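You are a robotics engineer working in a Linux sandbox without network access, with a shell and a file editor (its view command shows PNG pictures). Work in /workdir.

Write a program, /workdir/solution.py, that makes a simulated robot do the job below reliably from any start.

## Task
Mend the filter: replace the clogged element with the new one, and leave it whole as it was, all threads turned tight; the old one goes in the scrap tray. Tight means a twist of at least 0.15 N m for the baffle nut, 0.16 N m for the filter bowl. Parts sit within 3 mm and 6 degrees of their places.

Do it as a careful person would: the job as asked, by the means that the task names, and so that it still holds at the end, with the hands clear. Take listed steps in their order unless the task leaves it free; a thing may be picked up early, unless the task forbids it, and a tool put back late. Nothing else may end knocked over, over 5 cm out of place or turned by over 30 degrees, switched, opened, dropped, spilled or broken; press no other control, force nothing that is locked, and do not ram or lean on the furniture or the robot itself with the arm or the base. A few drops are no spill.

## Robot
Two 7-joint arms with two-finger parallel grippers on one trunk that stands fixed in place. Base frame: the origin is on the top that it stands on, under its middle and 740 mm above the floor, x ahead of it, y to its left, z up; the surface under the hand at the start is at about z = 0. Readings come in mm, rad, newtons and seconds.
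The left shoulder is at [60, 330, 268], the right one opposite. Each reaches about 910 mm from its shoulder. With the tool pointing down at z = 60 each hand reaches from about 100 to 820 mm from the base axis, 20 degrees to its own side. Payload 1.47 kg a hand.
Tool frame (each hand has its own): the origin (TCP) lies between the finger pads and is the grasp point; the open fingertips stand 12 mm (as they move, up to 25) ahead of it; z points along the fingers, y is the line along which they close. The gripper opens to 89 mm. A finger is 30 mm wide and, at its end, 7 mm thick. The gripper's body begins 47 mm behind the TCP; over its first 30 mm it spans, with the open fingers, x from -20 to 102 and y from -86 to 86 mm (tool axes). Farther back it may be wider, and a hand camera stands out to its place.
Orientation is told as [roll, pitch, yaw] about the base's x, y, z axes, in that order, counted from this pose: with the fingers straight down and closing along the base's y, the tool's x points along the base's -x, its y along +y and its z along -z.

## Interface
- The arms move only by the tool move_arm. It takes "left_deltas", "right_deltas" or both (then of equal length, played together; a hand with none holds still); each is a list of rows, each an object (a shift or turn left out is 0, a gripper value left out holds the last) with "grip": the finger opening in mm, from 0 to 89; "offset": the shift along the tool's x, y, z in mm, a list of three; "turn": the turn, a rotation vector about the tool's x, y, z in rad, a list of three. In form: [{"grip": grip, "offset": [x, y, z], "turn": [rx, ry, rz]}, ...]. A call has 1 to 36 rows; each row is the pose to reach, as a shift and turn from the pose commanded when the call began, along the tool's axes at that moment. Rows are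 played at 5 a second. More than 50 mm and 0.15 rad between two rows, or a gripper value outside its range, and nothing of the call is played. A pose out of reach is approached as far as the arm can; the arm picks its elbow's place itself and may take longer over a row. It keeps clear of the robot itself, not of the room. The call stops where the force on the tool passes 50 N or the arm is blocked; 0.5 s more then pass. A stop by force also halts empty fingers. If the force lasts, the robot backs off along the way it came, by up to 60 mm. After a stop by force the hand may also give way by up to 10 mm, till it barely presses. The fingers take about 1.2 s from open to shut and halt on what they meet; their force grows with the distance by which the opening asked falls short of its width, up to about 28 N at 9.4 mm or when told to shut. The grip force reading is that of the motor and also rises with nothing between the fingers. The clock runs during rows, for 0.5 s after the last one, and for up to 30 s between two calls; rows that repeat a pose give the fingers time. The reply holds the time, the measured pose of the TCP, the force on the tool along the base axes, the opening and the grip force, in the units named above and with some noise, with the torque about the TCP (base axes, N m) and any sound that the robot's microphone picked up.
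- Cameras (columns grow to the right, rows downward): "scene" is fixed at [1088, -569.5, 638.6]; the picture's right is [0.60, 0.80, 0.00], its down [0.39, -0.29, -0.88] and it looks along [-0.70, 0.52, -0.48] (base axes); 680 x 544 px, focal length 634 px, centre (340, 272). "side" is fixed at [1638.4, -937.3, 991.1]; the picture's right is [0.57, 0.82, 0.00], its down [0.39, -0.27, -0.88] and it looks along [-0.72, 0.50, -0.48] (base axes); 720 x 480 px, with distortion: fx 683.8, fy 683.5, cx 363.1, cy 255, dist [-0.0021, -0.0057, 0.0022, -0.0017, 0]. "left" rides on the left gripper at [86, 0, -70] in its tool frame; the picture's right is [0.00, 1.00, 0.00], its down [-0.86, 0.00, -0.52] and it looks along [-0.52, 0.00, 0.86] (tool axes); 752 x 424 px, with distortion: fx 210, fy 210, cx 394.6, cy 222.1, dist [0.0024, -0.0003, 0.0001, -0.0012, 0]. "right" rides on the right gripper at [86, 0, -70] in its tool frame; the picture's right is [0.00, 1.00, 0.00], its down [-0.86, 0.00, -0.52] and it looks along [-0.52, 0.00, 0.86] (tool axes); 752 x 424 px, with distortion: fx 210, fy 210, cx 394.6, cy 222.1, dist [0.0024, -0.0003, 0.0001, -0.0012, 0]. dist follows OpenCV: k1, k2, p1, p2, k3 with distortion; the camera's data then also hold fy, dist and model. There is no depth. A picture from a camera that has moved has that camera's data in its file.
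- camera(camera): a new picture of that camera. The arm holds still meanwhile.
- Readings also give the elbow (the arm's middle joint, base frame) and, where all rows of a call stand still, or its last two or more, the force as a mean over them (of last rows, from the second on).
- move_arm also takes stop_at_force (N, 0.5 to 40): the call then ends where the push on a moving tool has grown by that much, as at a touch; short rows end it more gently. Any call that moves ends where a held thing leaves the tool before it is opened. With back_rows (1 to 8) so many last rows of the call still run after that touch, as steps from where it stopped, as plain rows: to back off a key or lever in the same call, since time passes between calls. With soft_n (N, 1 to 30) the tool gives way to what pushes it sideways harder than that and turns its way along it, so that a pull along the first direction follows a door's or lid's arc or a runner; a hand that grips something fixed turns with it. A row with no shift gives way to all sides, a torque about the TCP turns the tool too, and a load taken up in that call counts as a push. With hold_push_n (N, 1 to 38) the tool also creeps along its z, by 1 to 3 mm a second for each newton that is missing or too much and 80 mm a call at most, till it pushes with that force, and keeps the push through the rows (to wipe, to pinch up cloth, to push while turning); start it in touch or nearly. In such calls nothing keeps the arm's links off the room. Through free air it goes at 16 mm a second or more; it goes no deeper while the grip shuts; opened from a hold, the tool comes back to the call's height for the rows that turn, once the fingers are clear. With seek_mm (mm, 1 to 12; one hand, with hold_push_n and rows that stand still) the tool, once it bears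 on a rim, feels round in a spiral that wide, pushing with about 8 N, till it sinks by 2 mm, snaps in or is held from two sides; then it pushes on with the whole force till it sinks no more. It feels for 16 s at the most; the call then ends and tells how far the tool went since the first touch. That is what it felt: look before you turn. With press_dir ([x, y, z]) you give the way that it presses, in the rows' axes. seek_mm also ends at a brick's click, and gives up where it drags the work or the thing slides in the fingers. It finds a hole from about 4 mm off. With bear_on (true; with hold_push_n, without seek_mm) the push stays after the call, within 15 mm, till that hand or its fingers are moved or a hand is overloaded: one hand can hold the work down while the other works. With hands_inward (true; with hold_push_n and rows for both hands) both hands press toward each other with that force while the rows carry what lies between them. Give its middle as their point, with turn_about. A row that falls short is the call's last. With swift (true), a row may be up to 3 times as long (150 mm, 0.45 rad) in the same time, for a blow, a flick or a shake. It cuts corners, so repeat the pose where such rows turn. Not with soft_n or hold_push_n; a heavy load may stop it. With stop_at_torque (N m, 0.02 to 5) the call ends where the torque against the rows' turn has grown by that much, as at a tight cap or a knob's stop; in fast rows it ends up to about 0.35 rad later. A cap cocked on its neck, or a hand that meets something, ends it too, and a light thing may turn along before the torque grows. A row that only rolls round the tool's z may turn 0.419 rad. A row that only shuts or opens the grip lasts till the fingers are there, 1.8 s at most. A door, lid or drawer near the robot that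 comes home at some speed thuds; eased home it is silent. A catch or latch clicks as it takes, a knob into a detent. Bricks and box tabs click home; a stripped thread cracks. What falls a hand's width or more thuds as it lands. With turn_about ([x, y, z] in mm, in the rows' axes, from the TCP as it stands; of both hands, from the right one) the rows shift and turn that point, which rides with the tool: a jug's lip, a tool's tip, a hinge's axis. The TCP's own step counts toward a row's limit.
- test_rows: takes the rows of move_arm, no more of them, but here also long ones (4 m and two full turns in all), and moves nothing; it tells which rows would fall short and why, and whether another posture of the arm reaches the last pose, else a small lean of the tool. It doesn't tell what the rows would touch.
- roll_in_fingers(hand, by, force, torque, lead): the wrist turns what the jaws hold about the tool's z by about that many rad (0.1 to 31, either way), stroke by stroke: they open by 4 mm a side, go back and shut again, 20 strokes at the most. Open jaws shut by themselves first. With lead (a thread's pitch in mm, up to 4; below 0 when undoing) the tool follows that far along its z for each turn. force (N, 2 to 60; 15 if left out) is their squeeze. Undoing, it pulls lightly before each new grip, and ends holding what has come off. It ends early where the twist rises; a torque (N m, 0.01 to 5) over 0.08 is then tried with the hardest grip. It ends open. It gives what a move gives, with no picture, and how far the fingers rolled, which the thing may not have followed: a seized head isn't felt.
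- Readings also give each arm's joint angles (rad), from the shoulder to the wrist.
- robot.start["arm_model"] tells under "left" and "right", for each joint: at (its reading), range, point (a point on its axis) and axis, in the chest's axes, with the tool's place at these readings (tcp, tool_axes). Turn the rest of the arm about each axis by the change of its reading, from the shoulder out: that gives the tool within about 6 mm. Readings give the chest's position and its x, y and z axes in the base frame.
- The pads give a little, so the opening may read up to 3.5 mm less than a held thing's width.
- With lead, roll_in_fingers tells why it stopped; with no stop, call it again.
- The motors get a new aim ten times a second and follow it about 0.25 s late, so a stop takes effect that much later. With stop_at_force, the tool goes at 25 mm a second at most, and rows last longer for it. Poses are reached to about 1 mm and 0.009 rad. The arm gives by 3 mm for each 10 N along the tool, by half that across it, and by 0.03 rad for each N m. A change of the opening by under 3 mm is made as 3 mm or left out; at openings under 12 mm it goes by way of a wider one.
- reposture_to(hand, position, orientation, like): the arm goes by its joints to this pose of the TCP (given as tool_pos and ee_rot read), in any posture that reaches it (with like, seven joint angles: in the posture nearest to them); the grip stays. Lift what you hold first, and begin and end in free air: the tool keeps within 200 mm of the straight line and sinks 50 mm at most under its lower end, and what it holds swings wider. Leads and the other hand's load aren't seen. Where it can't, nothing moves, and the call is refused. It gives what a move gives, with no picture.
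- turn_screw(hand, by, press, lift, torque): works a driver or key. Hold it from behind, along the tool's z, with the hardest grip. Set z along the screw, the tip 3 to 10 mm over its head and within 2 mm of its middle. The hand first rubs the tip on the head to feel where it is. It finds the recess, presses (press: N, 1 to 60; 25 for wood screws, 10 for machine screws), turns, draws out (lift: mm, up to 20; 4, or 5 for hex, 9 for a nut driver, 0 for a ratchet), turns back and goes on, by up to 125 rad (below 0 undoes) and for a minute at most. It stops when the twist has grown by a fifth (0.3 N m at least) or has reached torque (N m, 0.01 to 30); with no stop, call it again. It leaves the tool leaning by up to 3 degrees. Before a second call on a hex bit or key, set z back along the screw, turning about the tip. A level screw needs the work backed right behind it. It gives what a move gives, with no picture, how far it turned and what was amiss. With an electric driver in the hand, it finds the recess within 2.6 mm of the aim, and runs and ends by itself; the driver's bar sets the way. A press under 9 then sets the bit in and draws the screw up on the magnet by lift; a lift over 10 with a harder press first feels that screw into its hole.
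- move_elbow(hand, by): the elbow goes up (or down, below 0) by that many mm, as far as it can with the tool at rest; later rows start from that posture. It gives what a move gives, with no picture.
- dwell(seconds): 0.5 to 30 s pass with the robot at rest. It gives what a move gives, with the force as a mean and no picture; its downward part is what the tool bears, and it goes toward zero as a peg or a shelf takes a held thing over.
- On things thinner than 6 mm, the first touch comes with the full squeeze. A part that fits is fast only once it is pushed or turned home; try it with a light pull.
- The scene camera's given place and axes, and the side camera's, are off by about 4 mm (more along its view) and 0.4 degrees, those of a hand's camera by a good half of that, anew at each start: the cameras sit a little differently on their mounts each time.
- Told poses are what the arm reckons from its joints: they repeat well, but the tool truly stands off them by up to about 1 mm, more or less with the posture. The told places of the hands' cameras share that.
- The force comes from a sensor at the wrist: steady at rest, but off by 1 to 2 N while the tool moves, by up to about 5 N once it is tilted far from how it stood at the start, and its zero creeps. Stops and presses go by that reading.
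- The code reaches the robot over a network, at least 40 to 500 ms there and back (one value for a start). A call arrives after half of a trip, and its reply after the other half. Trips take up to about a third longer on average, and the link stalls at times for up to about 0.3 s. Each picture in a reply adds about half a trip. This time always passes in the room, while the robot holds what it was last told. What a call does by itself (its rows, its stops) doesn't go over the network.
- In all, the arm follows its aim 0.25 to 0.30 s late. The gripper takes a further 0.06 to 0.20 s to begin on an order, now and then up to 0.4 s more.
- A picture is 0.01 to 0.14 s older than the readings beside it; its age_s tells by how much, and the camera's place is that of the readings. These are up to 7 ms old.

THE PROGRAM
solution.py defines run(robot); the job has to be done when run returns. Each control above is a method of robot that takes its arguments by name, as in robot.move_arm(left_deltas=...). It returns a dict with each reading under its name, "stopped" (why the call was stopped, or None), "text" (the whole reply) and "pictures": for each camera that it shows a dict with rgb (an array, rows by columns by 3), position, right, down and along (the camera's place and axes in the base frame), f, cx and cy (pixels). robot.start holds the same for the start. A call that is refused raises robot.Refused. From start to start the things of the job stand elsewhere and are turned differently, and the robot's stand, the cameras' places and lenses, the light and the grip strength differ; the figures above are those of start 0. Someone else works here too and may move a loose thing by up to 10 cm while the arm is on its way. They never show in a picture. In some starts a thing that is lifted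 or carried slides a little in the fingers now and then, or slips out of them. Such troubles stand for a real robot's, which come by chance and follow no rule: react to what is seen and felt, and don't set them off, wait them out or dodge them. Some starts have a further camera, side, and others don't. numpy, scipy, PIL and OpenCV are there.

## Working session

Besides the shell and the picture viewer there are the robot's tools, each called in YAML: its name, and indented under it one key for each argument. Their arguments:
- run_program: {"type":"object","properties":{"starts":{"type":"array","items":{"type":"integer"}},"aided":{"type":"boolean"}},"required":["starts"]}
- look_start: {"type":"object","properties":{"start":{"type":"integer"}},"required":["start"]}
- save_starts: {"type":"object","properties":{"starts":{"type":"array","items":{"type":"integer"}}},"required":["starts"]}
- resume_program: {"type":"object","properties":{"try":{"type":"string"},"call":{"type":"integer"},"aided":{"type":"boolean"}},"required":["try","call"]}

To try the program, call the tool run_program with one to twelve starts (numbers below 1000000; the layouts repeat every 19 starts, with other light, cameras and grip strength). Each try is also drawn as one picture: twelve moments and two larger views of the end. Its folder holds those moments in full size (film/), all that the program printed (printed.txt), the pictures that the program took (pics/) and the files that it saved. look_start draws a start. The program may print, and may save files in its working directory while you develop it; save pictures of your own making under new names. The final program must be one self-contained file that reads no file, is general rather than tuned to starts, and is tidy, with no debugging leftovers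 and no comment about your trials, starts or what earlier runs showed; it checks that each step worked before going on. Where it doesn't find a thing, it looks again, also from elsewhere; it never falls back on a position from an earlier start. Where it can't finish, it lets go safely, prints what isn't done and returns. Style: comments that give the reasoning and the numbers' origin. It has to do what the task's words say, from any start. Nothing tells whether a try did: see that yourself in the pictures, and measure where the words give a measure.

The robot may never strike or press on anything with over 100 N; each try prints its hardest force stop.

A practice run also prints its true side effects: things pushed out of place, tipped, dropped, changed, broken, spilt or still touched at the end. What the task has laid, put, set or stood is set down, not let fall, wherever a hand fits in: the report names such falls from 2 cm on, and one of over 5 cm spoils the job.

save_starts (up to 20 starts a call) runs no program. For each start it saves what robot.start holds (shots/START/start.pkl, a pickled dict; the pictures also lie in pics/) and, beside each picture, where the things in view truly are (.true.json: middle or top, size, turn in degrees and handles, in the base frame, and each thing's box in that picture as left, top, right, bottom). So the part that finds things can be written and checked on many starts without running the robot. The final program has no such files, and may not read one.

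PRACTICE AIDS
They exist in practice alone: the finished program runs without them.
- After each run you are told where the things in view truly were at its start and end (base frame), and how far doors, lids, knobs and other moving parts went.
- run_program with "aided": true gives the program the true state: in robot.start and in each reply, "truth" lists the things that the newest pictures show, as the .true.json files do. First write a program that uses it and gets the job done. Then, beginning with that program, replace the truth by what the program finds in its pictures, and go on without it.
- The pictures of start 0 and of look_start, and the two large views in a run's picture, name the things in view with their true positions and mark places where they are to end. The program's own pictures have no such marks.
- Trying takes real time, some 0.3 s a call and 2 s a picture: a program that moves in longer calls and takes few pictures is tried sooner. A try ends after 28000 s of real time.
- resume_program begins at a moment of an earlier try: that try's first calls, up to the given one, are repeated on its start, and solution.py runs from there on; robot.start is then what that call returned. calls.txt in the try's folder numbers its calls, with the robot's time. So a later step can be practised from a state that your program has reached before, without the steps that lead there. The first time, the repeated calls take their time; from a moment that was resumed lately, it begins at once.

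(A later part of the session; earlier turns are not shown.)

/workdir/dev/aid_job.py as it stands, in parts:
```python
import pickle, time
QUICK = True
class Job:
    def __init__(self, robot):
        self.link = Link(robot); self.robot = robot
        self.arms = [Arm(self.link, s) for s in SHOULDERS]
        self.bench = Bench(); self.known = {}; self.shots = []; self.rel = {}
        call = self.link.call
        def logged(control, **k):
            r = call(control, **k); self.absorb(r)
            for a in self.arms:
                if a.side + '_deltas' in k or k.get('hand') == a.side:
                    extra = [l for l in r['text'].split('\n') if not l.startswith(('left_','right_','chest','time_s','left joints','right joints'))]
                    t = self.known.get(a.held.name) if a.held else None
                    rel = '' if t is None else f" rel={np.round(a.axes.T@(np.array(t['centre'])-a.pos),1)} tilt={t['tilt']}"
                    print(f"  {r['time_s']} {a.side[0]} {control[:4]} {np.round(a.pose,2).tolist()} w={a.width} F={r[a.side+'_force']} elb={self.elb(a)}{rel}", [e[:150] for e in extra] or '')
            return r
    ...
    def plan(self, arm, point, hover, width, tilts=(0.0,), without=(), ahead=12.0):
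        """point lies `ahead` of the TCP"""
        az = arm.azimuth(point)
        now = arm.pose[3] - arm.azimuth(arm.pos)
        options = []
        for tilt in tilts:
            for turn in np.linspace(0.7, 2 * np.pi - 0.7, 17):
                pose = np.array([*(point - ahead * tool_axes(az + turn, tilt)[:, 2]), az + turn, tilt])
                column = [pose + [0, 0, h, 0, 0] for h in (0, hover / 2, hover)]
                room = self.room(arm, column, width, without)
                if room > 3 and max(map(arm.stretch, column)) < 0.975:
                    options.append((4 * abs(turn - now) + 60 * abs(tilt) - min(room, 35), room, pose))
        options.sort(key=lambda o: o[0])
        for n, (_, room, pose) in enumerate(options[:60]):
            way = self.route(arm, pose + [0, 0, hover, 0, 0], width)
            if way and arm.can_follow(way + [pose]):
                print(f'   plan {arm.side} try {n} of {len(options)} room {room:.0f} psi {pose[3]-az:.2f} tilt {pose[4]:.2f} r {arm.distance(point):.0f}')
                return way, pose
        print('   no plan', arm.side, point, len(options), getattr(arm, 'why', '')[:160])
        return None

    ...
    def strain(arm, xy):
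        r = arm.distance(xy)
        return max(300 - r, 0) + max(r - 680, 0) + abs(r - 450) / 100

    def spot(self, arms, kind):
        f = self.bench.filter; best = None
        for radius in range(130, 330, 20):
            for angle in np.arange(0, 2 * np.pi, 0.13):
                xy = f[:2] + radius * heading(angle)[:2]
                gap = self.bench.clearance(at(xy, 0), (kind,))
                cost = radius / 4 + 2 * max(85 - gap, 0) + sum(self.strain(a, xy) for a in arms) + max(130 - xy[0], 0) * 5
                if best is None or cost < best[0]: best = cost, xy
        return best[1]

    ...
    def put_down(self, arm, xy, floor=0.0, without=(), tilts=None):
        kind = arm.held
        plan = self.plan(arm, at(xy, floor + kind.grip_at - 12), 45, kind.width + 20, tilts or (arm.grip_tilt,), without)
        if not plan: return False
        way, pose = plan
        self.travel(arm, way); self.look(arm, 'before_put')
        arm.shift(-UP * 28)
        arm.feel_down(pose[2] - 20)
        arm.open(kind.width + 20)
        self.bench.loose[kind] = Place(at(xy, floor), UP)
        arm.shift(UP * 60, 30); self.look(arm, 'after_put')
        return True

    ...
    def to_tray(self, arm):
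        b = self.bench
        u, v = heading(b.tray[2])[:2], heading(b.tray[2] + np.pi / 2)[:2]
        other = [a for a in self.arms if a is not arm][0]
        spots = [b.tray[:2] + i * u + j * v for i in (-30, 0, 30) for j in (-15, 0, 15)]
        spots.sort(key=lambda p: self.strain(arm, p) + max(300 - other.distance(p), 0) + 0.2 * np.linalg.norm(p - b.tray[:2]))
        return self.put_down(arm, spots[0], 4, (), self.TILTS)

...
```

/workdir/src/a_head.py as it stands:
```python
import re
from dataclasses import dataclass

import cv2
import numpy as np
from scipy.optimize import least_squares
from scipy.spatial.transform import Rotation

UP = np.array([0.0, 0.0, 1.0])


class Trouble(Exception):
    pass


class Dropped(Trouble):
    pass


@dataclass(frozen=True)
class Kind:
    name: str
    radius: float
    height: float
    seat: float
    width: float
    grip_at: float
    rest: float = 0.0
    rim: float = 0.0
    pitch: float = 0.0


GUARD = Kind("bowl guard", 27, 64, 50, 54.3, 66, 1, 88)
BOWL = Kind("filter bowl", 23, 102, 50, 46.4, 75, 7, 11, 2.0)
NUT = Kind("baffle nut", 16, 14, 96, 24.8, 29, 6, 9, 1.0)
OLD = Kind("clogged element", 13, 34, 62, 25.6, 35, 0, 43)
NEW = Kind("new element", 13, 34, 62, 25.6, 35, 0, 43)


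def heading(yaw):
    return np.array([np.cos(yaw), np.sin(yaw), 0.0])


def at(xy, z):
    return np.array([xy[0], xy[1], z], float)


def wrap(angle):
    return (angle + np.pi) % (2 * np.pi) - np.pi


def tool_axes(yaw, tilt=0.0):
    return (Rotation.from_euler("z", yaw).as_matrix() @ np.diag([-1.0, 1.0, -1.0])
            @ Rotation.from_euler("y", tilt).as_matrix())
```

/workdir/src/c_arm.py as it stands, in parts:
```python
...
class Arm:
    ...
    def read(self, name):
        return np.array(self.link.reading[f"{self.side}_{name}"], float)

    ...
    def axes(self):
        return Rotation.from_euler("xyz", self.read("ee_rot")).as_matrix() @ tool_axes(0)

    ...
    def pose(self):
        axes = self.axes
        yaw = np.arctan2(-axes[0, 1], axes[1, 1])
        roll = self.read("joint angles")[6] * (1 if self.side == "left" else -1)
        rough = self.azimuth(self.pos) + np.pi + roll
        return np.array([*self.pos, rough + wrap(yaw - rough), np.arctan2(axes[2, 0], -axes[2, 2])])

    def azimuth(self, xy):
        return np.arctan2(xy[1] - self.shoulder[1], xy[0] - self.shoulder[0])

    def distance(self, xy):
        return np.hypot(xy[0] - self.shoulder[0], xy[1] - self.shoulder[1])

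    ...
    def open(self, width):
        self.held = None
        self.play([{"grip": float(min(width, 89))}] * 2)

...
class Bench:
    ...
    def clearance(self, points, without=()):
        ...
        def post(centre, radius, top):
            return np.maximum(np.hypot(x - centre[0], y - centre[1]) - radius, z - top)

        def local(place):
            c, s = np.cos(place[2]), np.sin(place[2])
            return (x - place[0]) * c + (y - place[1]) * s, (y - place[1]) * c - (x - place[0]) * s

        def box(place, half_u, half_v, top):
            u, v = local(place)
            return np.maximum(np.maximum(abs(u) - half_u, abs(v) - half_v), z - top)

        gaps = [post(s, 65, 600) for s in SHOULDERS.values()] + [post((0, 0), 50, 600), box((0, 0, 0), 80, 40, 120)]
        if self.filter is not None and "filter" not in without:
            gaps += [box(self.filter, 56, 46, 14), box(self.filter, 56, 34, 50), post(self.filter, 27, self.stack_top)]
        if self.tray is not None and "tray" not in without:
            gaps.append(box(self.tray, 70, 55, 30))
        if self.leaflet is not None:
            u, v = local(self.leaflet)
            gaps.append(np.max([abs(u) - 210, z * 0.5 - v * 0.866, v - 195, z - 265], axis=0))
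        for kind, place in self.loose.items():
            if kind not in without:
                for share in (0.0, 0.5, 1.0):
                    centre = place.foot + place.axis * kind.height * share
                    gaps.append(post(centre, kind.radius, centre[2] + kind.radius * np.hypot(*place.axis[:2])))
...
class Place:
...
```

```bash
cd /workdir; for d in runs/017_*; do echo == $d; grep -E "plan|TROUBLE|MOVED|leant|heard|REFUSED|DONE|Error|high" $d/printed.txt | cut -c1-220; done
```

```text
== runs/017_start1
   plan right try 0 of 17 room 84 psi 1.92 tilt 0.00 r 293
  35.5 r move [206.7, -76.5, 135.9, 2.97, -0.0] w=54.4 F=[-0.2, 0.1, -0.5] elb=(r293 rad-86 out-90) rel=[ 0.4 -0.5 34.9] tilt=0 ['heard: pop']
   plan right try 0 of 17 room 36 psi 2.23 tilt 0.00 r 420
   plan right try 0 of 17 room 33 psi 1.62 tilt 0.00 r 416
   plan right try 0 of 17 room 33 psi 1.62 tilt 0.00 r 416
   no plan right [101.48323362 119.78864931  27.        ] 0 every row is in reach
TROUBLE tray
MOVED new element [429.0, -138.0, 47.0] -> [430.0, -138.0, 17.0] 0 121.0
== runs/017_start16
   plan left try 0 of 17 room 69 psi 4.36 tilt 0.00 r 605
  44.7 l move [600.1, 56.6, 136.0, 3.89, -0.0] w=54.0 F=[0.0, -0.1, -0.3] elb=(r605 rad200 out-94) rel=[ 0.3 -0.4 34. ] tilt=0 ['heard: pop']
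   plan left try 0 of 15 room 36 psi 4.67 tilt 0.00 r 670
   plan left try 0 of 4 room 12 psi 4.97 tilt 0.00 r 628
   plan left try 0 of 4 room 12 psi 4.97 tilt 0.00 r 628
   no plan left [854.67029744 130.75911253  27.        ] 0 every row is in reach
TROUBLE tray
MOVED new element [657.0, 134.0, 46.0] -> [657.0, 135.0, 17.0] 0 -54.0
== runs/017_start18
   plan right try 0 of 17 room 76 psi 1.92 tilt 0.00 r 310
  35.1 r move [193.3, -49.8, 136.2, 3.04, -0.0] w=54.5 F=[0.8, 0.5, -0.6] elb=(r310 rad-69 out-41) rel=[-0.2  0.1 34.2] tilt=0 ['heard: pop']
   plan right try 0 of 17 room 43 psi 1.92 tilt 0.00 r 451
   no plan right [ 194. -278.   23.] 17 right hand would fall short: row 5 (row 5: joint 2, 4 at its end (1 is at the shoulder); short by 58.0 mm and 0.0 rad; another posture of the arm reaches the la
   plan right try 1 of 81 room 40 psi 2.53 tilt -0.26 r 144
   plan right try 0 of 16 room 34 psi 3.14 tilt -0.26 r 406
   plan right try 0 of 16 room 38 psi 2.84 tilt 0.00 r 406
   no plan right [313.49457375 211.02908522  27.        ] 0 every row is in reach
TROUBLE tray
MOVED new element [319.0, -17.0, 47.0] -> [319.0, -17.0, 17.0] 0 63.0
== runs/017_start6
   plan right try 0 of 17 room 66 psi 1.92 tilt 0.00 r 224
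  36.8 r move [193.2, -150.3, 136.3, 2.86, 0.0] w=54.3 F=[0.2, 0.1, -0.3] elb=(r224 rad-175 out-109) rel=[-0.4 -0.1 34.3] tilt=0 ['heard: pop']
   plan right try 0 of 16 room 41 psi 1.92 tilt 0.00 r 319
   no plan right [128. -91.  23.] 0 every row is in reach
   no plan right [128. -91.  23.] 0 every row is in reach
   no plan left [128. -91.  23.] 1 
TROUBLE new element out of reach
```

```bash
cd /workdir && python3 - <<'E'
s=open('src/c_arm.py').read()
s=s.replace("[post((0, 0), 50, 600), box((0, 0, 0), 80, 40, 120)]","[post((0, 0), 25, 600), post((0, 0), 45, 60), box((0, 0, 0), 75, 30, 90)]")
s=s.replace("""            gaps.append(box(self.tray, 70, 55, 30))""","""            u, v = local(self.tray)
            gaps.append(np.maximum(abs(np.maximum(abs(u) - 68, abs(v) - 53)) - 2, z - 30))""")
open('src/c_arm.py','w').write(s)
s=open('dev/aid_job.py').read()
s=s.replace("gap = self.bench.clearance(at(xy, 0), (kind,))","gap = min(self.bench.clearance(at(xy, 0), (kind,)), np.linalg.norm(xy - self.bench.tray[:2]) - 60)")
open('dev/aid_job.py','w').write(s)
E
cat > dev/sum.sh <<'E'
#!/bin/bash
for d in runs/$1_*; do echo == $d; grep -E "${2:-no plan|try [1-9]|tilt 0.[1-9]|tilt -|TROUBLE|MOVED|leant|snap|thud|REFUSED|DONE|Error|high|left the|out of reach}" $d/printed.txt | cut -c1-${3:-200}; done
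E
chmod +x dev/sum.sh
cat src/a_head.py src/c_arm.py dev/aid_job.py > solution.py
```

```text
(no output)
```

run_program:
  starts: [1,18,16,6,17,13]
  aided: true

```text
start 1: the program ran to its end; ended at 118 s after 86 calls; force stops 0; side effects: none; picture: runs/018_start1/film.png
truly, at the start (base frame, mm): new element middle [429.0, -139.0, 17.0], turned 120.0 degrees; baffle nut middle [207.0, -76.0, 103.0], turned -45.0 degrees; filter bowl middle [207.0, -76.0, 101.0], turned -45.0 degrees; bowl guard middle [207.0, -76.0, 82.0], turned -45.0 degrees; clogged element middle [207.0, -76.0, 79.0], turned -45.0 degrees; filter scrap top [85.0, 149.0, 4.0], turned -34.0 degrees; leaflet middle [490.0, 75.0, 133.0], turned -60.0 degrees
truly, at the end (base frame, mm): new element middle [103.0, 122.0, 21.0], turned 142.0 degrees; baffle nut middle [207.0, -76.0, 103.0], turned -45.0 degrees; filter bowl middle [207.0, -76.0, 101.0], turned -45.0 degrees; bowl guard middle [207.0, -76.0, 82.0], turned -27.0 degrees; clogged element middle [207.0, -76.0, 79.0], turned -45.0 degrees; filter scrap top [85.0, 149.0, 4.0], turned -34.0 degrees; scrap tray middle [85.0, 149.0, 15.0], turned -34.0 degrees; leaflet middle [490.0, 75.0, 133.0], turned -60.0 degrees
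-0.0] w=84.0 F=[0.1, 0.0, -0.1] elb=(r420 rad49 out-3) 
  85.1 r move [300.6, 14.4, 93.6, 1.66, 0.0] w=84.0 F=[0.0, 0.0, 0.0] elb=(r420 rad69 out13) 
  87.3 r move [300.6, 14.6, 66.3, 1.66, -0.0] w=84.0 F=[-0.1, -0.4, 0.0] elb=(r420 rad87 out27) 
  89.2 r move [300.6, 14.6, 66.5, 1.66, 0.0] w=54.4 F=[-0.4, -0.3, 0.2] elb=(r420 rad87 out26) 
  90.8 r move [300.1, 14.7, 96.2, 1.66, 0.0] w=54.4 F=[0.2, -0.3, -0.3] elb=(r420 rad67 out12) rel=[-0.2 -1.1 34.2] tilt=1 
   plan right try 0 of 17 room 73 psi 0.70 tilt 0.00 r 293
  95.0 r move [207.8, -76.5, 233.0, 1.75, -0.0] w=54.4 F=[-0.3, 0.2, -0.3] elb=(r293 rad-118 out-106) rel=[-0.4 -0.3 34. ] tilt=1 
  96.2 r move [206.9, -75.3, 233.0, 1.74, -0.0] w=54.4 F=[-0.1, -0.2, 0.0] elb=(r294 rad-117 out-108) rel=[-0.2 -0.1 34. ] tilt=0 
  97.2 r move [206.3, -76.3, 232.6, 1.75, 0.01] w=54.4 F=[-0.1, -0.1, -0.1] elb=(r293 rad-118 out-109) rel=[-0.3 -0.6 33.6] tilt=0 
  98.2 r move [207.2, -76.1, 233.3, 1.75, -0.0] w=54.4 F=[0.0, -0.2, 0.1] elb=(r293 rad-116 out-107) rel=[-0.9 -1.2 34.3] tilt=1 
  105.1 r move [207.0, -76.3, 117.6, 1.74, 0.0] w=54.4 F=[-0.4, -0.6, 0.9] elb=(r293 rad-76 out-89) rel=[-1.1 -1.  34.6] tilt=0 ["stopped in row 31 (right hand): the force on the tool changed by as much as was asked; the commanded pose now lies on the row's line, as far along as "]
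high bowl guard 0.5999999999999943
  106.1 r move [207.0, -76.2, 117.5, 1.74, 0.0] w=54.4 F=[-0.8, -1.1, 2.7] elb=(r293 rad-76 out-89) rel=[-1.  -1.  34.5] tilt=0 
  107.2 r move [207.1, -76.0, 117.4, 1.75, 0.0] w=54.4 F=[-1.9, -2.9, 7.9] elb=(r294 rad-75 out-88) rel=[-0.9 -0.9 34.4] tilt=0 
  108.2 r move [207.1, -75.8, 117.4, 1.75, 0.0] w=54.4 F=[-2.8, -4.2, 10.6] elb=(r294 rad-74 out-89) rel=[-0.7 -0.9 34.4] tilt=0 
  109.2 r move [207.3, -75.9, 117.3, 1.75, 0.0] w=54.4 F=[-3.9, -6.9, 15.9] elb=(r294 rad-74 out-88) rel=[-0.8 -0.7 34.3] tilt=0 
  110.2 r move [207.3, -75.8, 117.3, 1.75, 0.0] w=54.4 F=[-5.0, -8.1, 18.7] elb=(r294 rad-74 out-88) rel=[-0.7 -0.7 34.3] tilt=0 
  111.3 r move [207.3, -75.8, 117.1, 1.75, 0.0] w=54.4 F=[-5.6, -9.3, 21.2] elb=(r294 rad-74 out-88) rel=[-0.7 -0.8 34.1] tilt=0 
  112.3 r move [206.7, -76.3, 115.4, 1.75, 0.0] w=54.4 F=[-9.6, -9.0, 22.3] elb=(r293 rad-73 out-87) rel=[-0.2 -0.4 33.4] tilt=0 ['heard: snap']
  115.2 r move [206.5, -76.5, 115.4, 1.75, -0.0] w=74.5 F=[0.0, -0.1, 0.2] elb=(r293 rad-74 out-88) 
  117.4 r move [207.9, -76.2, 188.7, 1.74, -0.0] w=74.5 F=[0.1, -0.6, 0.2] elb=(r294 rad-109 out-106) 
DONE

start 18: the program ran to its end; ended at 154 s after 122 calls; force stops 0; side effects: none; picture: runs/018_start18/film.png
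truly, at the start (base frame, mm): new element middle [194.0, -278.0, 17.0], turned -4.0 degrees; baffle nut middle [193.0, -50.0, 103.0], turned -90.0 degrees; filter bowl middle [193.0, -50.0, 101.0], turned -90.0 degrees; bowl guard middle [193.0, -50.0, 82.0], turned -90.0 degrees; clogged element middle [193.0, -50.0, 79.0], turned -90.0 degrees; filter scrap top [284.0, 227.0, 4.0], turned -55.0 degrees; leaflet middle [501.0, -48.0, 133.0], turned -93.0 degrees; scrap tray middle [284.0, 227.0, 15.0], turned -55.0 degrees
truly, at the end (base frame, mm): new element middle [313.0, 210.0, 21.0], turned 41.0 degrees; baffle nut middle [193.0, -50.0, 103.0], turned -90.0 degrees; filter bowl middle [193.0, -50.0, 101.0], turned -90.0 degrees; bowl guard middle [193.0, -50.0, 82.0], turned -90.0 degrees; clogged element middle [193.0, -50.0, 79.0], turned -90.0 degrees; filter scrap top [285.0, 227.0, 4.0], turned -55.0 degrees; leaflet middle [501.0, -48.0, 133.0], turned -93.0 degrees; scrap tray middle [285.0, 227.0, 15.0], turned -55.0 degrees
, 99.9, 124.3, 3.8, -0.0] w=84.7 F=[0.5, 0.3, 0.3] elb=(r450 rad76 out-12) 
  119.4 r move [194.8, 100.0, 93.7, 3.8, -0.0] w=84.7 F=[0.5, 0.5, 0.0] elb=(r451 rad94 out-21) 
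  121.7 r move [194.7, 100.2, 66.1, 3.8, -0.0] w=84.7 F=[0.8, 0.5, 0.0] elb=(r451 rad111 out-34) 
  124.0 r move [194.6, 100.2, 66.3, 3.8, 0.0] w=54.5 F=[0.5, 0.6, 0.0] elb=(r451 rad111 out-34) 
  125.7 r move [195.2, 100.0, 96.1, 3.8, -0.0] w=54.5 F=[0.5, 0.5, -0.4] elb=(r451 rad92 out-23) rel=[-0.1 -0.  34.1] tilt=0 
   plan right try 0 of 17 room 73 psi 2.53 tilt 0.00 r 310
  130.2 r move [192.2, -50.2, 232.8, 3.66, 0.0] w=54.5 F=[0.3, 0.7, 0.0] elb=(r309 rad-104 out88) rel=[-0.1 -0.4 34.8] tilt=0 
  131.6 r move [193.7, -49.7, 233.0, 3.66, -0.0] w=54.5 F=[0.1, 0.4, -0.2] elb=(r311 rad-104 out89) rel=[ 0.2  0.6 35. ] tilt=1 
  132.7 r move [192.0, -50.4, 232.6, 3.66, 0.0] w=54.5 F=[0.2, 0.2, -0.3] elb=(r309 rad-104 out88) rel=[ 0.1 -0.5 34.6] tilt=0 
  133.8 r move [193.4, -50.0, 233.7, 3.65, -0.0] w=54.5 F=[0.4, 0.0, -0.3] elb=(r310 rad-104 out89) rel=[ 0.6  0.5 34.7] tilt=1 
  140.8 r move [193.4, -49.5, 117.7, 3.65, 0.0] w=54.5 F=[-0.1, 0.1, 0.8] elb=(r311 rad-56 out63) rel=[ 0.2  0.6 34.7] tilt=0 ["stopped in row 31 (right hand): the force on the tool changed by as much as was asked; the commanded pose now lies on the row's line, as far along as "]
high bowl guard -0.10000000000000853
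  141.9 r move [193.8, -49.7, 117.7, 3.65, 0.0] w=54.5 F=[-1.6, 0.5, 2.6] elb=(r311 rad-56 out63) rel=[ 0.   0.4 34.7] tilt=0 
  143.0 r move [193.6, -49.3, 117.6, 3.65, 0.0] w=54.5 F=[-1.4, -2.2, 7.8] elb=(r311 rad-55 out63) rel=[-0.1  0.7 34.6] tilt=0 
  144.1 r move [193.7, -49.5, 117.6, 3.65, 0.0] w=54.5 F=[-2.4, -1.0, 9.3] elb=(r311 rad-55 out63) rel=[-0.1  0.6 34.6] tilt=0 
  145.2 r move [193.5, -49.2, 117.5, 3.65, 0.0] w=54.5 F=[-1.9, -4.1, 14.5] elb=(r311 rad-55 out63) rel=[ 0.4 -0.  34.5] tilt=0 
  146.3 r move [193.5, -49.2, 117.4, 3.65, 0.0] w=54.5 F=[-4.1, -4.5, 17.0] elb=(r311 rad-55 out63) rel=[ 0.5  0.  34.4] tilt=0 
  147.4 r move [193.6, -49.4, 117.1, 3.65, 0.0] w=54.5 F=[-5.1, -6.8, 21.8] elb=(r311 rad-55 out63) rel=[-0.5 -0.7 34.1] tilt=0 
  148.6 r move [193.6, -49.3, 115.3, 3.65, 0.0] w=54.5 F=[-5.2, -7.7, 20.7] elb=(r311 rad-54 out62) rel=[-0.9  0.2 33.3] tilt=0 ['heard: snap']
  150.9 r move [193.4, -49.5, 115.3, 3.65, 0.0] w=73.9 F=[0.8, 0.3, 0.0] elb=(r311 rad-54 out61) 
  153.2 r move [194.2, -50.3, 188.9, 3.65, 0.0] w=73.9 F=[0.2, 0.8, -0.1] elb=(r310 rad-93 out79) 
DONE

start 16: the program ran to its end; ended at 89 s after 51 calls; force stops 0; side effects: none; picture: runs/018_start16/film.png
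truly, at the start (base frame, mm): new element middle [657.0, 134.0, 17.0], turned -49.0 degrees; baffle nut middle [600.0, 57.0, 103.0], turned 180.0 degrees; filter bowl middle [600.0, 57.0, 101.0], turned 180.0 degrees; bowl guard middle [600.0, 57.0, 82.0], turned 180.0 degrees; clogged element middle [600.0, 57.0, 79.0], turned 180.0 degrees; filter scrap top [888.0, 127.0, 4.0], turned 147.0 degrees
truly, at the end (base frame, mm): new element middle [658.0, 134.0, 17.0], turned -54.0 degrees; baffle nut middle [600.0, 57.0, 103.0], turned 180.0 degrees; filter bowl middle [600.0, 57.0, 101.0], turned 180.0 degrees; bowl guard middle [595.0, -73.0, 32.0], turned -173.0 degrees; clogged element middle [600.0, 57.0, 79.0], turned 180.0 degrees; filter scrap top [888.0, 127.0, 4.0], turned 147.0 degrees; scrap tray middle [888.0, 127.0, 15.0], turned 147.0 degrees; leaflet middle [698.0, -268.0, 133.0], turned -173.0 degrees
1, -0.1] elb=(r605 rad189 out-85) 
  35.0 l move [599.9, 57.2, 115.8, 3.89, 0.0] w=79.9 F=[-0.1, 0.0, 0.2] elb=(r605 rad204 out-97) 
  37.5 l move [600.1, 56.9, 116.3, 3.89, 0.0] w=54.0 F=[0.4, -0.3, 0.2] elb=(r605 rad204 out-97) 
  40.8 l move [599.5, 57.0, 136.1, 3.89, 0.0] w=54.0 F=[-0.1, 0.1, -0.4] elb=(r605 rad199 out-94) rel=[ 0.2  0.3 34.1] tilt=0 ['heard: pop']
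  43.8 l move [600.4, 57.5, 237.9, 3.89, 0.0] w=54.0 F=[-0.1, -0.1, -0.3] elb=(r605 rad185 out-77) rel=[-0.7  0.1 33.9] tilt=0 
   plan left try 0 of 15 room 36 psi 4.67 tilt 0.00 r 670
  49.3 l move [595.3, -73.0, 110.3, 4.02, -0.0] w=54.0 F=[0.1, 0.2, -0.5] elb=(r670 rad255 out-75) rel=[-0.1 -0.1 34.3] tilt=0 
  51.7 l move [595.5, -73.0, 82.5, 4.02, -0.01] w=54.0 F=[0.0, 0.0, -0.4] elb=(r670 rad257 out-79) rel=[-0.1 -0.5 34.5] tilt=1 
  54.0 l move [595.7, -72.6, 66.1, 4.02, -0.0] w=54.0 F=[0.1, 0.3, 0.3] elb=(r670 rad260 out-78) rel=[-0.7 -0.1 34.1] tilt=0 ["stopped in row 7 (left hand): the force on the tool changed by as much as was asked; the commanded pose now lies on the row's line, as far along as th"]
  56.0 l move [595.6, -72.8, 66.1, 4.02, -0.0] w=73.6 F=[-0.1, 0.2, 0.0] elb=(r670 rad260 out-78) 
  58.0 l move [595.4, -72.9, 126.0, 4.02, -0.0] w=73.6 F=[-0.1, 0.0, -0.3] elb=(r670 rad251 out-71) 
   plan left try 0 of 4 room 12 psi 4.97 tilt 0.00 r 628
   plan left try 0 of 4 room 12 psi 4.97 tilt 0.00 r 628
  64.7 l move [655.7, 134.5, 94.1, 4.66, -0.0] w=55.5 F=[0.1, 0.0, -0.1] elb=(r627 rad226 out-106) 
  66.9 l move [657.1, 134.3, 94.0, 4.66, 0.0] w=55.5 F=[0.2, 0.1, -0.1] elb=(r628 rad225 out-106) 
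  68.4 l move [657.2, 134.2, 93.7, 4.66, 0.0] w=55.5 F=[0.1, 0.0, 0.1] elb=(r628 rad228 out-104) 
  69.8 l move [657.3, 133.2, 94.2, 4.65, -0.0] w=55.5 F=[-0.1, 0.2, 0.0] elb=(r629 rad227 out-104) 
  71.6 l move [657.2, 134.1, 64.0, 4.65, -0.0] w=55.5 F=[-0.1, 0.2, 0.0] elb=(r629 rad234 out-109) 
  74.4 l move [656.8, 133.1, 35.8, 4.65, -0.0] w=55.5 F=[0.1, 0.1, 0.0] elb=(r628 rad240 out-111) 
  76.3 l move [656.9, 133.1, 35.4, 4.65, -0.0] w=26.3 F=[0.1, -0.2, -0.1] elb=(r629 rad240 out-111) 
  78.8 l move [657.0, 134.1, 66.0, 4.65, -0.0] w=26.3 F=[-0.1, 0.1, -0.3] elb=(r628 rad232 out-108) rel=[ 1.  -0.1 18. ] tilt=0 
   no plan left [854.67029744 130.75911253  27.        ] 0 every row is in reach
TROUBLE tray
MOVED new element [657.0, 135.0, 47.0] -> [658.0, 134.0, 17.0] 0 -54.0
  87.6 l move [656.7, 133.5, 249.8, 4.65, -0.0] w=88.8 F=[-0.3, 0.2, -0.5] elb=(r628 rad210 out-80)

start 6: the program ran to its end; ended at 146 s after 103 calls; force stops 0; side effects: none; picture: runs/018_start6/film.png
truly, at the start (base frame, mm): new element middle [128.0, -91.0, 17.0], turned 119.0 degrees; baffle nut middle [193.0, -150.0, 103.0], turned -90.0 degrees; filter bowl middle [193.0, -150.0, 101.0], turned -90.0 degrees; bowl guard middle [193.0, -150.0, 82.0], turned -90.0 degrees; clogged element middle [193.0, -150.0, 79.0], turned -90.0 degrees; filter scrap top [192.0, 142.0, 4.0], turned -113.0 degrees; leaflet middle [590.0, -84.0, 133.0], turned -80.0 degrees
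truly, at the end (base frame, mm): new element middle [194.0, 109.0, 21.0], turned 135.0 degrees; baffle nut middle [193.0, -150.0, 103.0], turned -90.0 degrees; filter bowl middle [193.0, -150.0, 101.0], turned -90.0 degrees; bowl guard middle [193.0, -150.0, 82.0], turned -90.0 degrees; filter scrap top [192.0, 142.0, 4.0], turned -113.0 degrees; scrap tray middle [192.0, 142.0, 15.0], turned -113.0 degrees; leaflet middle [590.0, -84.0, 133.0], turned -80.0 degrees
.0] w=84.3 F=[0.1, 0.1, -0.1] elb=(r318 rad-53 out17) 
  112.2 r move [322.9, -149.5, 123.7, 2.82, -0.01] w=84.3 F=[0.1, 0.0, 0.1] elb=(r319 rad-52 out18) 
  113.7 r move [322.9, -150.1, 93.9, 2.83, -0.01] w=84.3 F=[0.1, 0.0, 0.1] elb=(r319 rad-28 out14) 
  116.0 r move [323.5, -149.6, 65.8, 2.83, -0.01] w=84.3 F=[0.3, 0.2, 0.2] elb=(r319 rad1 out9) 
  117.9 r move [323.6, -149.5, 66.2, 2.83, -0.01] w=54.3 F=[0.2, 0.1, 0.3] elb=(r319 rad1 out9) 
  119.6 r move [323.0, -149.7, 96.2, 2.83, -0.01] w=54.3 F=[0.2, 0.0, -0.5] elb=(r319 rad-30 out13) rel=[ 0.3  0.5 34.2] tilt=1 
   plan right try 0 of 17 room 87 psi 2.23 tilt 0.00 r 224
  123.9 r move [192.6, -149.5, 231.9, 3.16, 0.0] w=54.3 F=[0.2, -0.1, -0.2] elb=(r224 rad-203 out-3) rel=[ 0.3 -0.6 33.9] tilt=0 
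  125.3 r move [192.9, -149.4, 233.0, 3.16, 0.0] w=54.3 F=[0.2, -0.1, -0.3] elb=(r224 rad-203 out-2) rel=[ 0.  -0.5 34. ] tilt=0 
  126.4 r move [193.4, -150.7, 233.9, 3.16, 0.0] w=54.3 F=[0.4, 0.0, -0.2] elb=(r223 rad-204 out-1) rel=[ 0.5  0.2 33.9] tilt=0 
  127.5 r move [192.9, -149.2, 232.5, 3.17, -0.01] w=54.3 F=[0.2, 0.1, -0.1] elb=(r224 rad-202 out-2) rel=[ 0.3 -0.1 34.5] tilt=0 
  134.4 r move [193.1, -150.0, 117.2, 3.17, -0.01] w=54.3 F=[0.0, -0.6, 0.9] elb=(r224 rad-169 out-2) rel=[ 0.1  0.1 34.2] tilt=0 ["stopped in row 31 (right hand): the force on the tool changed by as much as was asked; the commanded pose now lies on the row's line, as far along as "]
high bowl guard 0.29999999999999716
  135.6 r move [193.2, -150.0, 117.2, 3.17, -0.01] w=54.3 F=[-0.2, -0.9, 2.6] elb=(r224 rad-169 out-2) rel=[ 0.  -0.  34.2] tilt=0 
  136.7 r move [193.4, -149.8, 117.1, 3.17, -0.01] w=54.3 F=[-1.6, -2.6, 7.5] elb=(r224 rad-168 out-1) rel=[-0.1  0.1 34.1] tilt=0 
  137.8 r move [193.6, -149.6, 117.1, 3.17, -0.01] w=54.3 F=[-2.4, -3.9, 10.4] elb=(r224 rad-167 out-2) rel=[-0.3 -0.7 34.1] tilt=0 
  138.9 r move [193.7, -149.3, 117.1, 3.17, -0.01] w=54.3 F=[-4.3, -6.1, 15.5] elb=(r225 rad-166 out-1) rel=[ 0.6 -0.4 34.1] tilt=0 
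  140.0 r move [193.7, -149.4, 117.0, 3.17, -0.01] w=54.3 F=[-4.3, -5.1, 17.1] elb=(r225 rad-166 out-1) rel=[ 0.6 -0.5 34. ] tilt=0 
  141.1 r move [193.4, -149.9, 116.0, 3.17, -0.01] w=54.3 F=[-7.6, -10.0, 21.7] elb=(r224 rad-168 out-1) rel=[-0.2  0.  34. ] tilt=0 ['heard: snap']
  143.7 r move [193.2, -150.0, 115.9, 3.17, -0.01] w=74.1 F=[0.3, -0.1, 0.1] elb=(r224 rad-168 out-1) 
  146.0 r move [192.9, -149.7, 189.4, 3.17, -0.0] w=74.1 F=[0.2, 0.0, 0.1] elb=(r224 rad-200 out-5) 
DONE

start 17: the program ran to its end; ended at 138 s after 84 calls; force stops 0; side effects: none; picture: runs/018_start17/film.png
truly, at the start (base frame, mm): new element middle [215.0, -222.0, 17.0], turned 127.0 degrees; baffle nut middle [193.0, 50.0, 103.0], turned -90.0 degrees; filter bowl middle [193.0, 50.0, 101.0], turned -90.0 degrees; bowl guard middle [193.0, 50.0, 82.0], turned -90.0 degrees; clogged element middle [193.0, 50.0, 79.0], turned -90.0 degrees; filter scrap top [217.0, 221.0, 4.0], turned -113.0 degrees; leaflet middle [508.0, -39.0, 133.0], turned -89.0 degrees; scrap tray middle [217.0, 221.0, 15.0], turned -113.0 degrees
truly, at the end (base frame, mm): new element middle [219.0, 187.0, 21.0], turned 123.0 degrees; baffle nut middle [193.0, 50.0, 103.0], turned -90.0 degrees; filter bowl middle [193.0, 50.0, 101.0], turned -90.0 degrees; bowl guard middle [193.0, 50.0, 82.0], turned -91.0 degrees; clogged element middle [193.0, 50.0, 79.0], turned -90.0 degrees; filter scrap top [217.0, 221.0, 4.0], turned -113.0 degrees; scrap tray middle [217.0, 221.0, 15.0], turned -113.0 degrees; leaflet middle [508.0, -39.0, 133.0], turned -89.0 degrees
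.3, 2.17, -0.01] w=84.2 F=[-0.1, -0.3, -0.2] elb=(r449 rad76 out20) 
  99.6 l move [187.7, -100.5, 93.9, 2.17, -0.0] w=84.2 F=[-0.1, -0.1, -0.3] elb=(r449 rad92 out33) 
  102.2 l move [187.8, -100.4, 65.9, 2.17, -0.0] w=84.2 F=[-0.1, -0.3, 0.2] elb=(r449 rad109 out45) 
  104.2 l move [188.1, -100.3, 66.3, 2.17, -0.0] w=54.1 F=[-0.1, -0.2, 0.1] elb=(r449 rad109 out45) 
  106.6 l move [187.8, -99.8, 96.2, 2.17, -0.01] w=54.1 F=[0.0, 0.1, -0.2] elb=(r448 rad91 out32) rel=[-0.1  0.7 34.2] tilt=0 
   plan left try 0 of 17 room 63 psi 3.45 tilt 0.00 r 310
  111.5 l move [192.6, 49.4, 233.1, 2.32, 0.0] w=54.1 F=[0.1, 0.1, -0.5] elb=(r310 rad-104 out-88) rel=[ 0.5  0.  35.1] tilt=1 
  113.3 l move [193.2, 50.5, 233.1, 2.32, 0.0] w=54.1 F=[0.0, -0.3, -0.3] elb=(r310 rad-104 out-89) rel=[ 0.1  0.5 35.1] tilt=1 
  114.5 l move [192.9, 49.3, 233.1, 2.32, -0.01] w=54.1 F=[0.1, -0.1, -0.5] elb=(r311 rad-102 out-88) rel=[ 0.5  0.  35.1] tilt=0 
  115.8 l move [192.9, 50.5, 233.0, 2.31, 0.0] w=54.1 F=[0.2, 0.0, -0.4] elb=(r309 rad-105 out-88) rel=[ 0.3  0.3 35. ] tilt=1 
  123.0 l move [193.1, 50.3, 117.9, 2.32, 0.0] w=54.1 F=[0.3, 0.1, 0.8] elb=(r310 rad-58 out-67) rel=[ 0.1  0.3 34.9] tilt=0 ["stopped in row 31 (left hand): the force on the tool changed by as much as was asked; the commanded pose now lies on the row's line, as far along as t"]
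high bowl guard -0.19999999999998863
  124.2 l move [193.1, 50.1, 117.8, 2.32, 0.0] w=54.1 F=[-0.3, 0.6, 2.8] elb=(r310 rad-57 out-67) rel=[-0.1  0.2 34.8] tilt=0 
  125.4 l move [193.3, 50.0, 117.7, 2.32, 0.0] w=54.1 F=[-1.5, 1.1, 7.1] elb=(r310 rad-57 out-66) rel=[-0.3  0.2 34.7] tilt=0 
  126.7 l move [193.2, 49.7, 117.7, 2.32, 0.0] w=54.1 F=[-2.0, 3.7, 10.1] elb=(r310 rad-56 out-67) rel=[ 0.4  0.7 34.7] tilt=0 
  127.9 l move [193.2, 49.6, 117.6, 2.32, 0.0] w=54.1 F=[-4.0, 4.3, 14.6] elb=(r310 rad-56 out-67) rel=[ 0.2  0.6 34.6] tilt=0 
  129.1 l move [193.1, 49.6, 117.5, 2.32, 0.0] w=54.1 F=[-2.4, 5.0, 16.5] elb=(r310 rad-56 out-67) rel=[ 0.2  0.6 34.5] tilt=1 
  130.4 l move [193.1, 49.5, 117.4, 2.32, 0.0] w=54.1 F=[-5.6, 6.9, 20.0] elb=(r310 rad-56 out-67) rel=[ 0.2  0.5 34.4] tilt=1 
  131.6 l move [193.0, 49.8, 116.1, 2.32, 0.0] w=54.1 F=[-6.7, 8.8, 23.2] elb=(r310 rad-56 out-67) rel=[-0.2  0.  34.1] tilt=0 ['heard: snap']
  134.5 l move [192.9, 50.1, 116.1, 2.32, 0.0] w=73.6 F=[0.2, -0.1, 0.1] elb=(r310 rad-56 out-67) 
  136.9 l move [193.4, 51.1, 188.7, 2.32, 0.0] w=73.6 F=[0.2, 0.1, 0.0] elb=(r309 rad-95 out-82) 
DONE

start 13: the program ran to its end; ended at 120 s after 89 calls; force stops 0; side effects: none; picture: runs/018_start13/film.png
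truly, at the start (base frame, mm): new element middle [457.0, -343.0, 17.0], turned 13.0 degrees; baffle nut middle [207.0, -217.0, 103.0], turned -45.0 degrees; filter bowl middle [207.0, -217.0, 101.0], turned -45.0 degrees; bowl guard middle [207.0, -217.0, 82.0], turned -45.0 degrees; clogged element middle [207.0, -217.0, 79.0], turned -45.0 degrees; filter scrap top [104.0, 102.0, 4.0], turned -67.0 degrees; leaflet middle [511.0, -69.0, 133.0], turned -32.0 degrees
truly, at the end (base frame, mm): new element middle [102.0, 67.0, 21.0], turned 55.0 degrees; baffle nut middle [207.0, -217.0, 103.0], turned -45.0 degrees; filter bowl middle [207.0, -217.0, 101.0], turned -45.0 degrees; bowl guard middle [207.0, -217.0, 82.0], turned -47.0 degrees; clogged element middle [207.0, -217.0, 79.0], turned -45.0 degrees; filter scrap top [103.0, 102.0, 4.0], turned -68.0 degrees; leaflet middle [511.0, -69.0, 133.0], turned -32.0 degrees; scrap tray middle [103.0, 102.0, 15.0], turned -68.0 degrees
rad94 out19) 
  82.3 r move [102.1, 67.8, 99.0, 4.91, -0.01] w=45.6 F=[-0.2, 0.2, -0.1] elb=(r400 rad48 out-2) 
   plan right try 0 of 17 room 45 psi 3.45 tilt 0.00 r 315
  87.0 r move [369.8, -266.7, 124.3, 3.65, -0.0] w=84.7 F=[-0.3, -0.4, -0.2] elb=(r316 rad-55 out10) 
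  88.1 r move [369.3, -266.4, 123.1, 3.65, 0.0] w=84.7 F=[-0.3, 0.2, -0.5] elb=(r316 rad-54 out10) 
  89.1 r move [368.6, -267.8, 124.3, 3.65, 0.0] w=84.7 F=[-0.2, 0.0, -0.4] elb=(r315 rad-57 out11) 
  90.2 r move [369.1, -266.4, 124.3, 3.64, 0.0] w=84.7 F=[0.1, 0.1, -0.1] elb=(r316 rad-57 out11) 
  91.6 r move [369.0, -266.4, 94.2, 3.64, 0.0] w=84.7 F=[0.4, 0.0, 0.0] elb=(r315 rad-32 out8) 
  94.1 r move [369.1, -266.5, 65.9, 3.64, 0.0] w=84.7 F=[0.0, 0.2, -0.1] elb=(r316 rad-3 out7) 
  96.2 r move [369.3, -266.6, 66.2, 3.64, 0.0] w=54.3 F=[-0.2, 0.0, 0.2] elb=(r316 rad-4 out6) 
  97.8 r move [369.1, -266.6, 96.2, 3.64, -0.0] w=54.3 F=[0.2, 0.0, -0.5] elb=(r316 rad-34 out8) rel=[-0.3  0.2 34.2] tilt=0 
   plan right try 0 of 17 room 59 psi 3.45 tilt 0.00 r 185
  102.6 r move [206.7, -217.2, 232.9, 4.1, -0.0] w=54.3 F=[0.1, 0.1, -0.3] elb=(r185 rad-239 out-26) rel=[-0.2 -0.6 33.9] tilt=0 
  109.6 r move [207.4, -216.5, 117.8, 4.1, 0.0] w=54.3 F=[-0.4, 0.1, 0.8] elb=(r186 rad-230 out-21) rel=[-0.7 -0.3 33.8] tilt=1 ["stopped in row 31 (right hand): the force on the tool changed by as much as was asked; the commanded pose now lies on the row's line, as far along as "]
high bowl guard 0.8999999999999915
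  110.6 r move [207.7, -216.9, 117.6, 4.1, 0.0] w=54.3 F=[-2.5, 0.2, 5.6] elb=(r186 rad-229 out-22) rel=[-0.   0.2 34.6] tilt=1 
  111.6 r move [207.5, -216.6, 117.5, 4.1, 0.01] w=54.3 F=[-1.1, -0.4, 6.4] elb=(r186 rad-230 out-22) rel=[-0.8 -0.4 34.5] tilt=1 
  112.6 r move [207.9, -216.6, 117.2, 4.1, 0.0] w=54.3 F=[-4.1, 0.1, 9.2] elb=(r186 rad-228 out-22) rel=[-0.4  0.2 34.2] tilt=1 
  113.7 r move [207.8, -216.3, 117.1, 4.1, 0.0] w=54.3 F=[-3.7, -2.6, 13.6] elb=(r186 rad-229 out-22) rel=[-0.6  0.4 34.1] tilt=1 
  114.7 r move [208.0, -216.4, 117.0, 4.1, 0.01] w=54.3 F=[-5.7, -1.7, 16.1] elb=(r187 rad-229 out-22) rel=[-0.7  0.2 34. ] tilt=1 
  115.7 r move [207.5, -216.6, 115.9, 4.1, 0.0] w=54.3 F=[-8.7, -2.6, 17.1] elb=(r186 rad-228 out-22) rel=[-0.7 -0.3 33.9] tilt=0 ['heard: snap']
  117.7 r move [207.5, -216.8, 115.9, 4.1, 0.0] w=73.9 F=[0.0, -0.2, 0.0] elb=(r186 rad-229 out-22) 
  119.9 r move [207.4, -217.2, 189.6, 4.1, 0.0] w=73.9 F=[-0.1, -0.1, -0.1] elb=(r186 rad-242 out-25) 
DONE
```

```bash
cd /workdir && python3 - <<'E'
s=open('dev/aid_job.py').read()
s=s.replace("QUICK = True","""QUICK = True
import builtins
LOG = open('log.txt', 'w')
def print(*a):
    builtins.print(*a, file=LOG, flush=True)
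    if str(a[0]).startswith(('TROUBLE', 'MOVED', 'DONE', 'SLID')): builtins.print(*a)""")
s=s.replace("""                    print(f"  {r['time_s']}""","""                    if t is not None and any(x['name'] == a.held.name for x in r.get('truth', [])):
                        now = a.axes.T @ (np.array(t['centre']) - a.pos)
                        if a.held.name in self.rel and np.linalg.norm(now - self.rel[a.held.name]) > 2.3: print('SLID', r['time_s'], a.held.name, self.rel[a.held.name].round(1), now.round(1), t['tilt'])
                        self.rel[a.held.name] = now
                    elif not a.held: self.rel = {}
                    print(f"  {r['time_s']}""")
s=s.replace("""        az = arm.azimuth(point)
        now = arm.pose[3] - arm.azimuth(arm.pos)
        options = []
        for tilt in tilts:
""","""        now = arm.pose[3] - arm.azimuth(arm.pos)
        options = []
        for point, tilt in [(p, t) for p in np.atleast_2d(point) for t in tilts]:
            az = arm.azimuth(point)
""").replace("options.append((4 * abs(turn - now) + 60 * abs(tilt) - min(room, 35), room, pose))","options.append((4 * abs(turn - now) + 40 * abs(tilt) - 2 * min(room, 30) + self.strain(arm, point) / 10, room, pose))").replace("psi {pose[3]-az:.2f}","psi {pose[3]-arm.azimuth(pose):.2f}").replace("r {arm.distance(point):.0f}","r {arm.distance(pose):.0f}")
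s=s.replace("plan = self.plan(arm, at(xy, floor + kind.grip_at - 12), 45, kind.width + 20,","plan = self.plan(arm, [at(p, floor + kind.grip_at - 12) for p in np.atleast_2d(xy)], 45, kind.width + 12,")
s=s.replace("""        arm.open(kind.width + 20)
        self.bench.loose[kind] = Place(at(xy, floor), UP)""","""        arm.open(kind.width + 12)
        self.bench.loose[kind] = Place(at(arm.pos + 12 * arm.axes[:, 2], floor), UP)""")
s=s.replace("""        spots.sort(key=lambda p: self.strain(arm, p) + max(300 - other.distance(p), 0) + 0.2 * np.linalg.norm(p - b.tray[:2]))
        return self.put_down(arm, spots[0], 4, (), self.TILTS)""","""        return self.put_down(arm, spots, 4, (), self.TILTS)""").replace("for i in (-30, 0, 30) for j in (-15, 0, 15)]","for i, j in ((0, 0), (-25, 0), (25, 0), (0, -15), (0, 15))]")
open('dev/aid_job.py','w').write(s)
E
sed -i 's/printed.txt/log.txt/' dev/sum.sh
cat src/a_head.py src/c_arm.py dev/aid_job.py > solution.py
```

```text
(no output)
```

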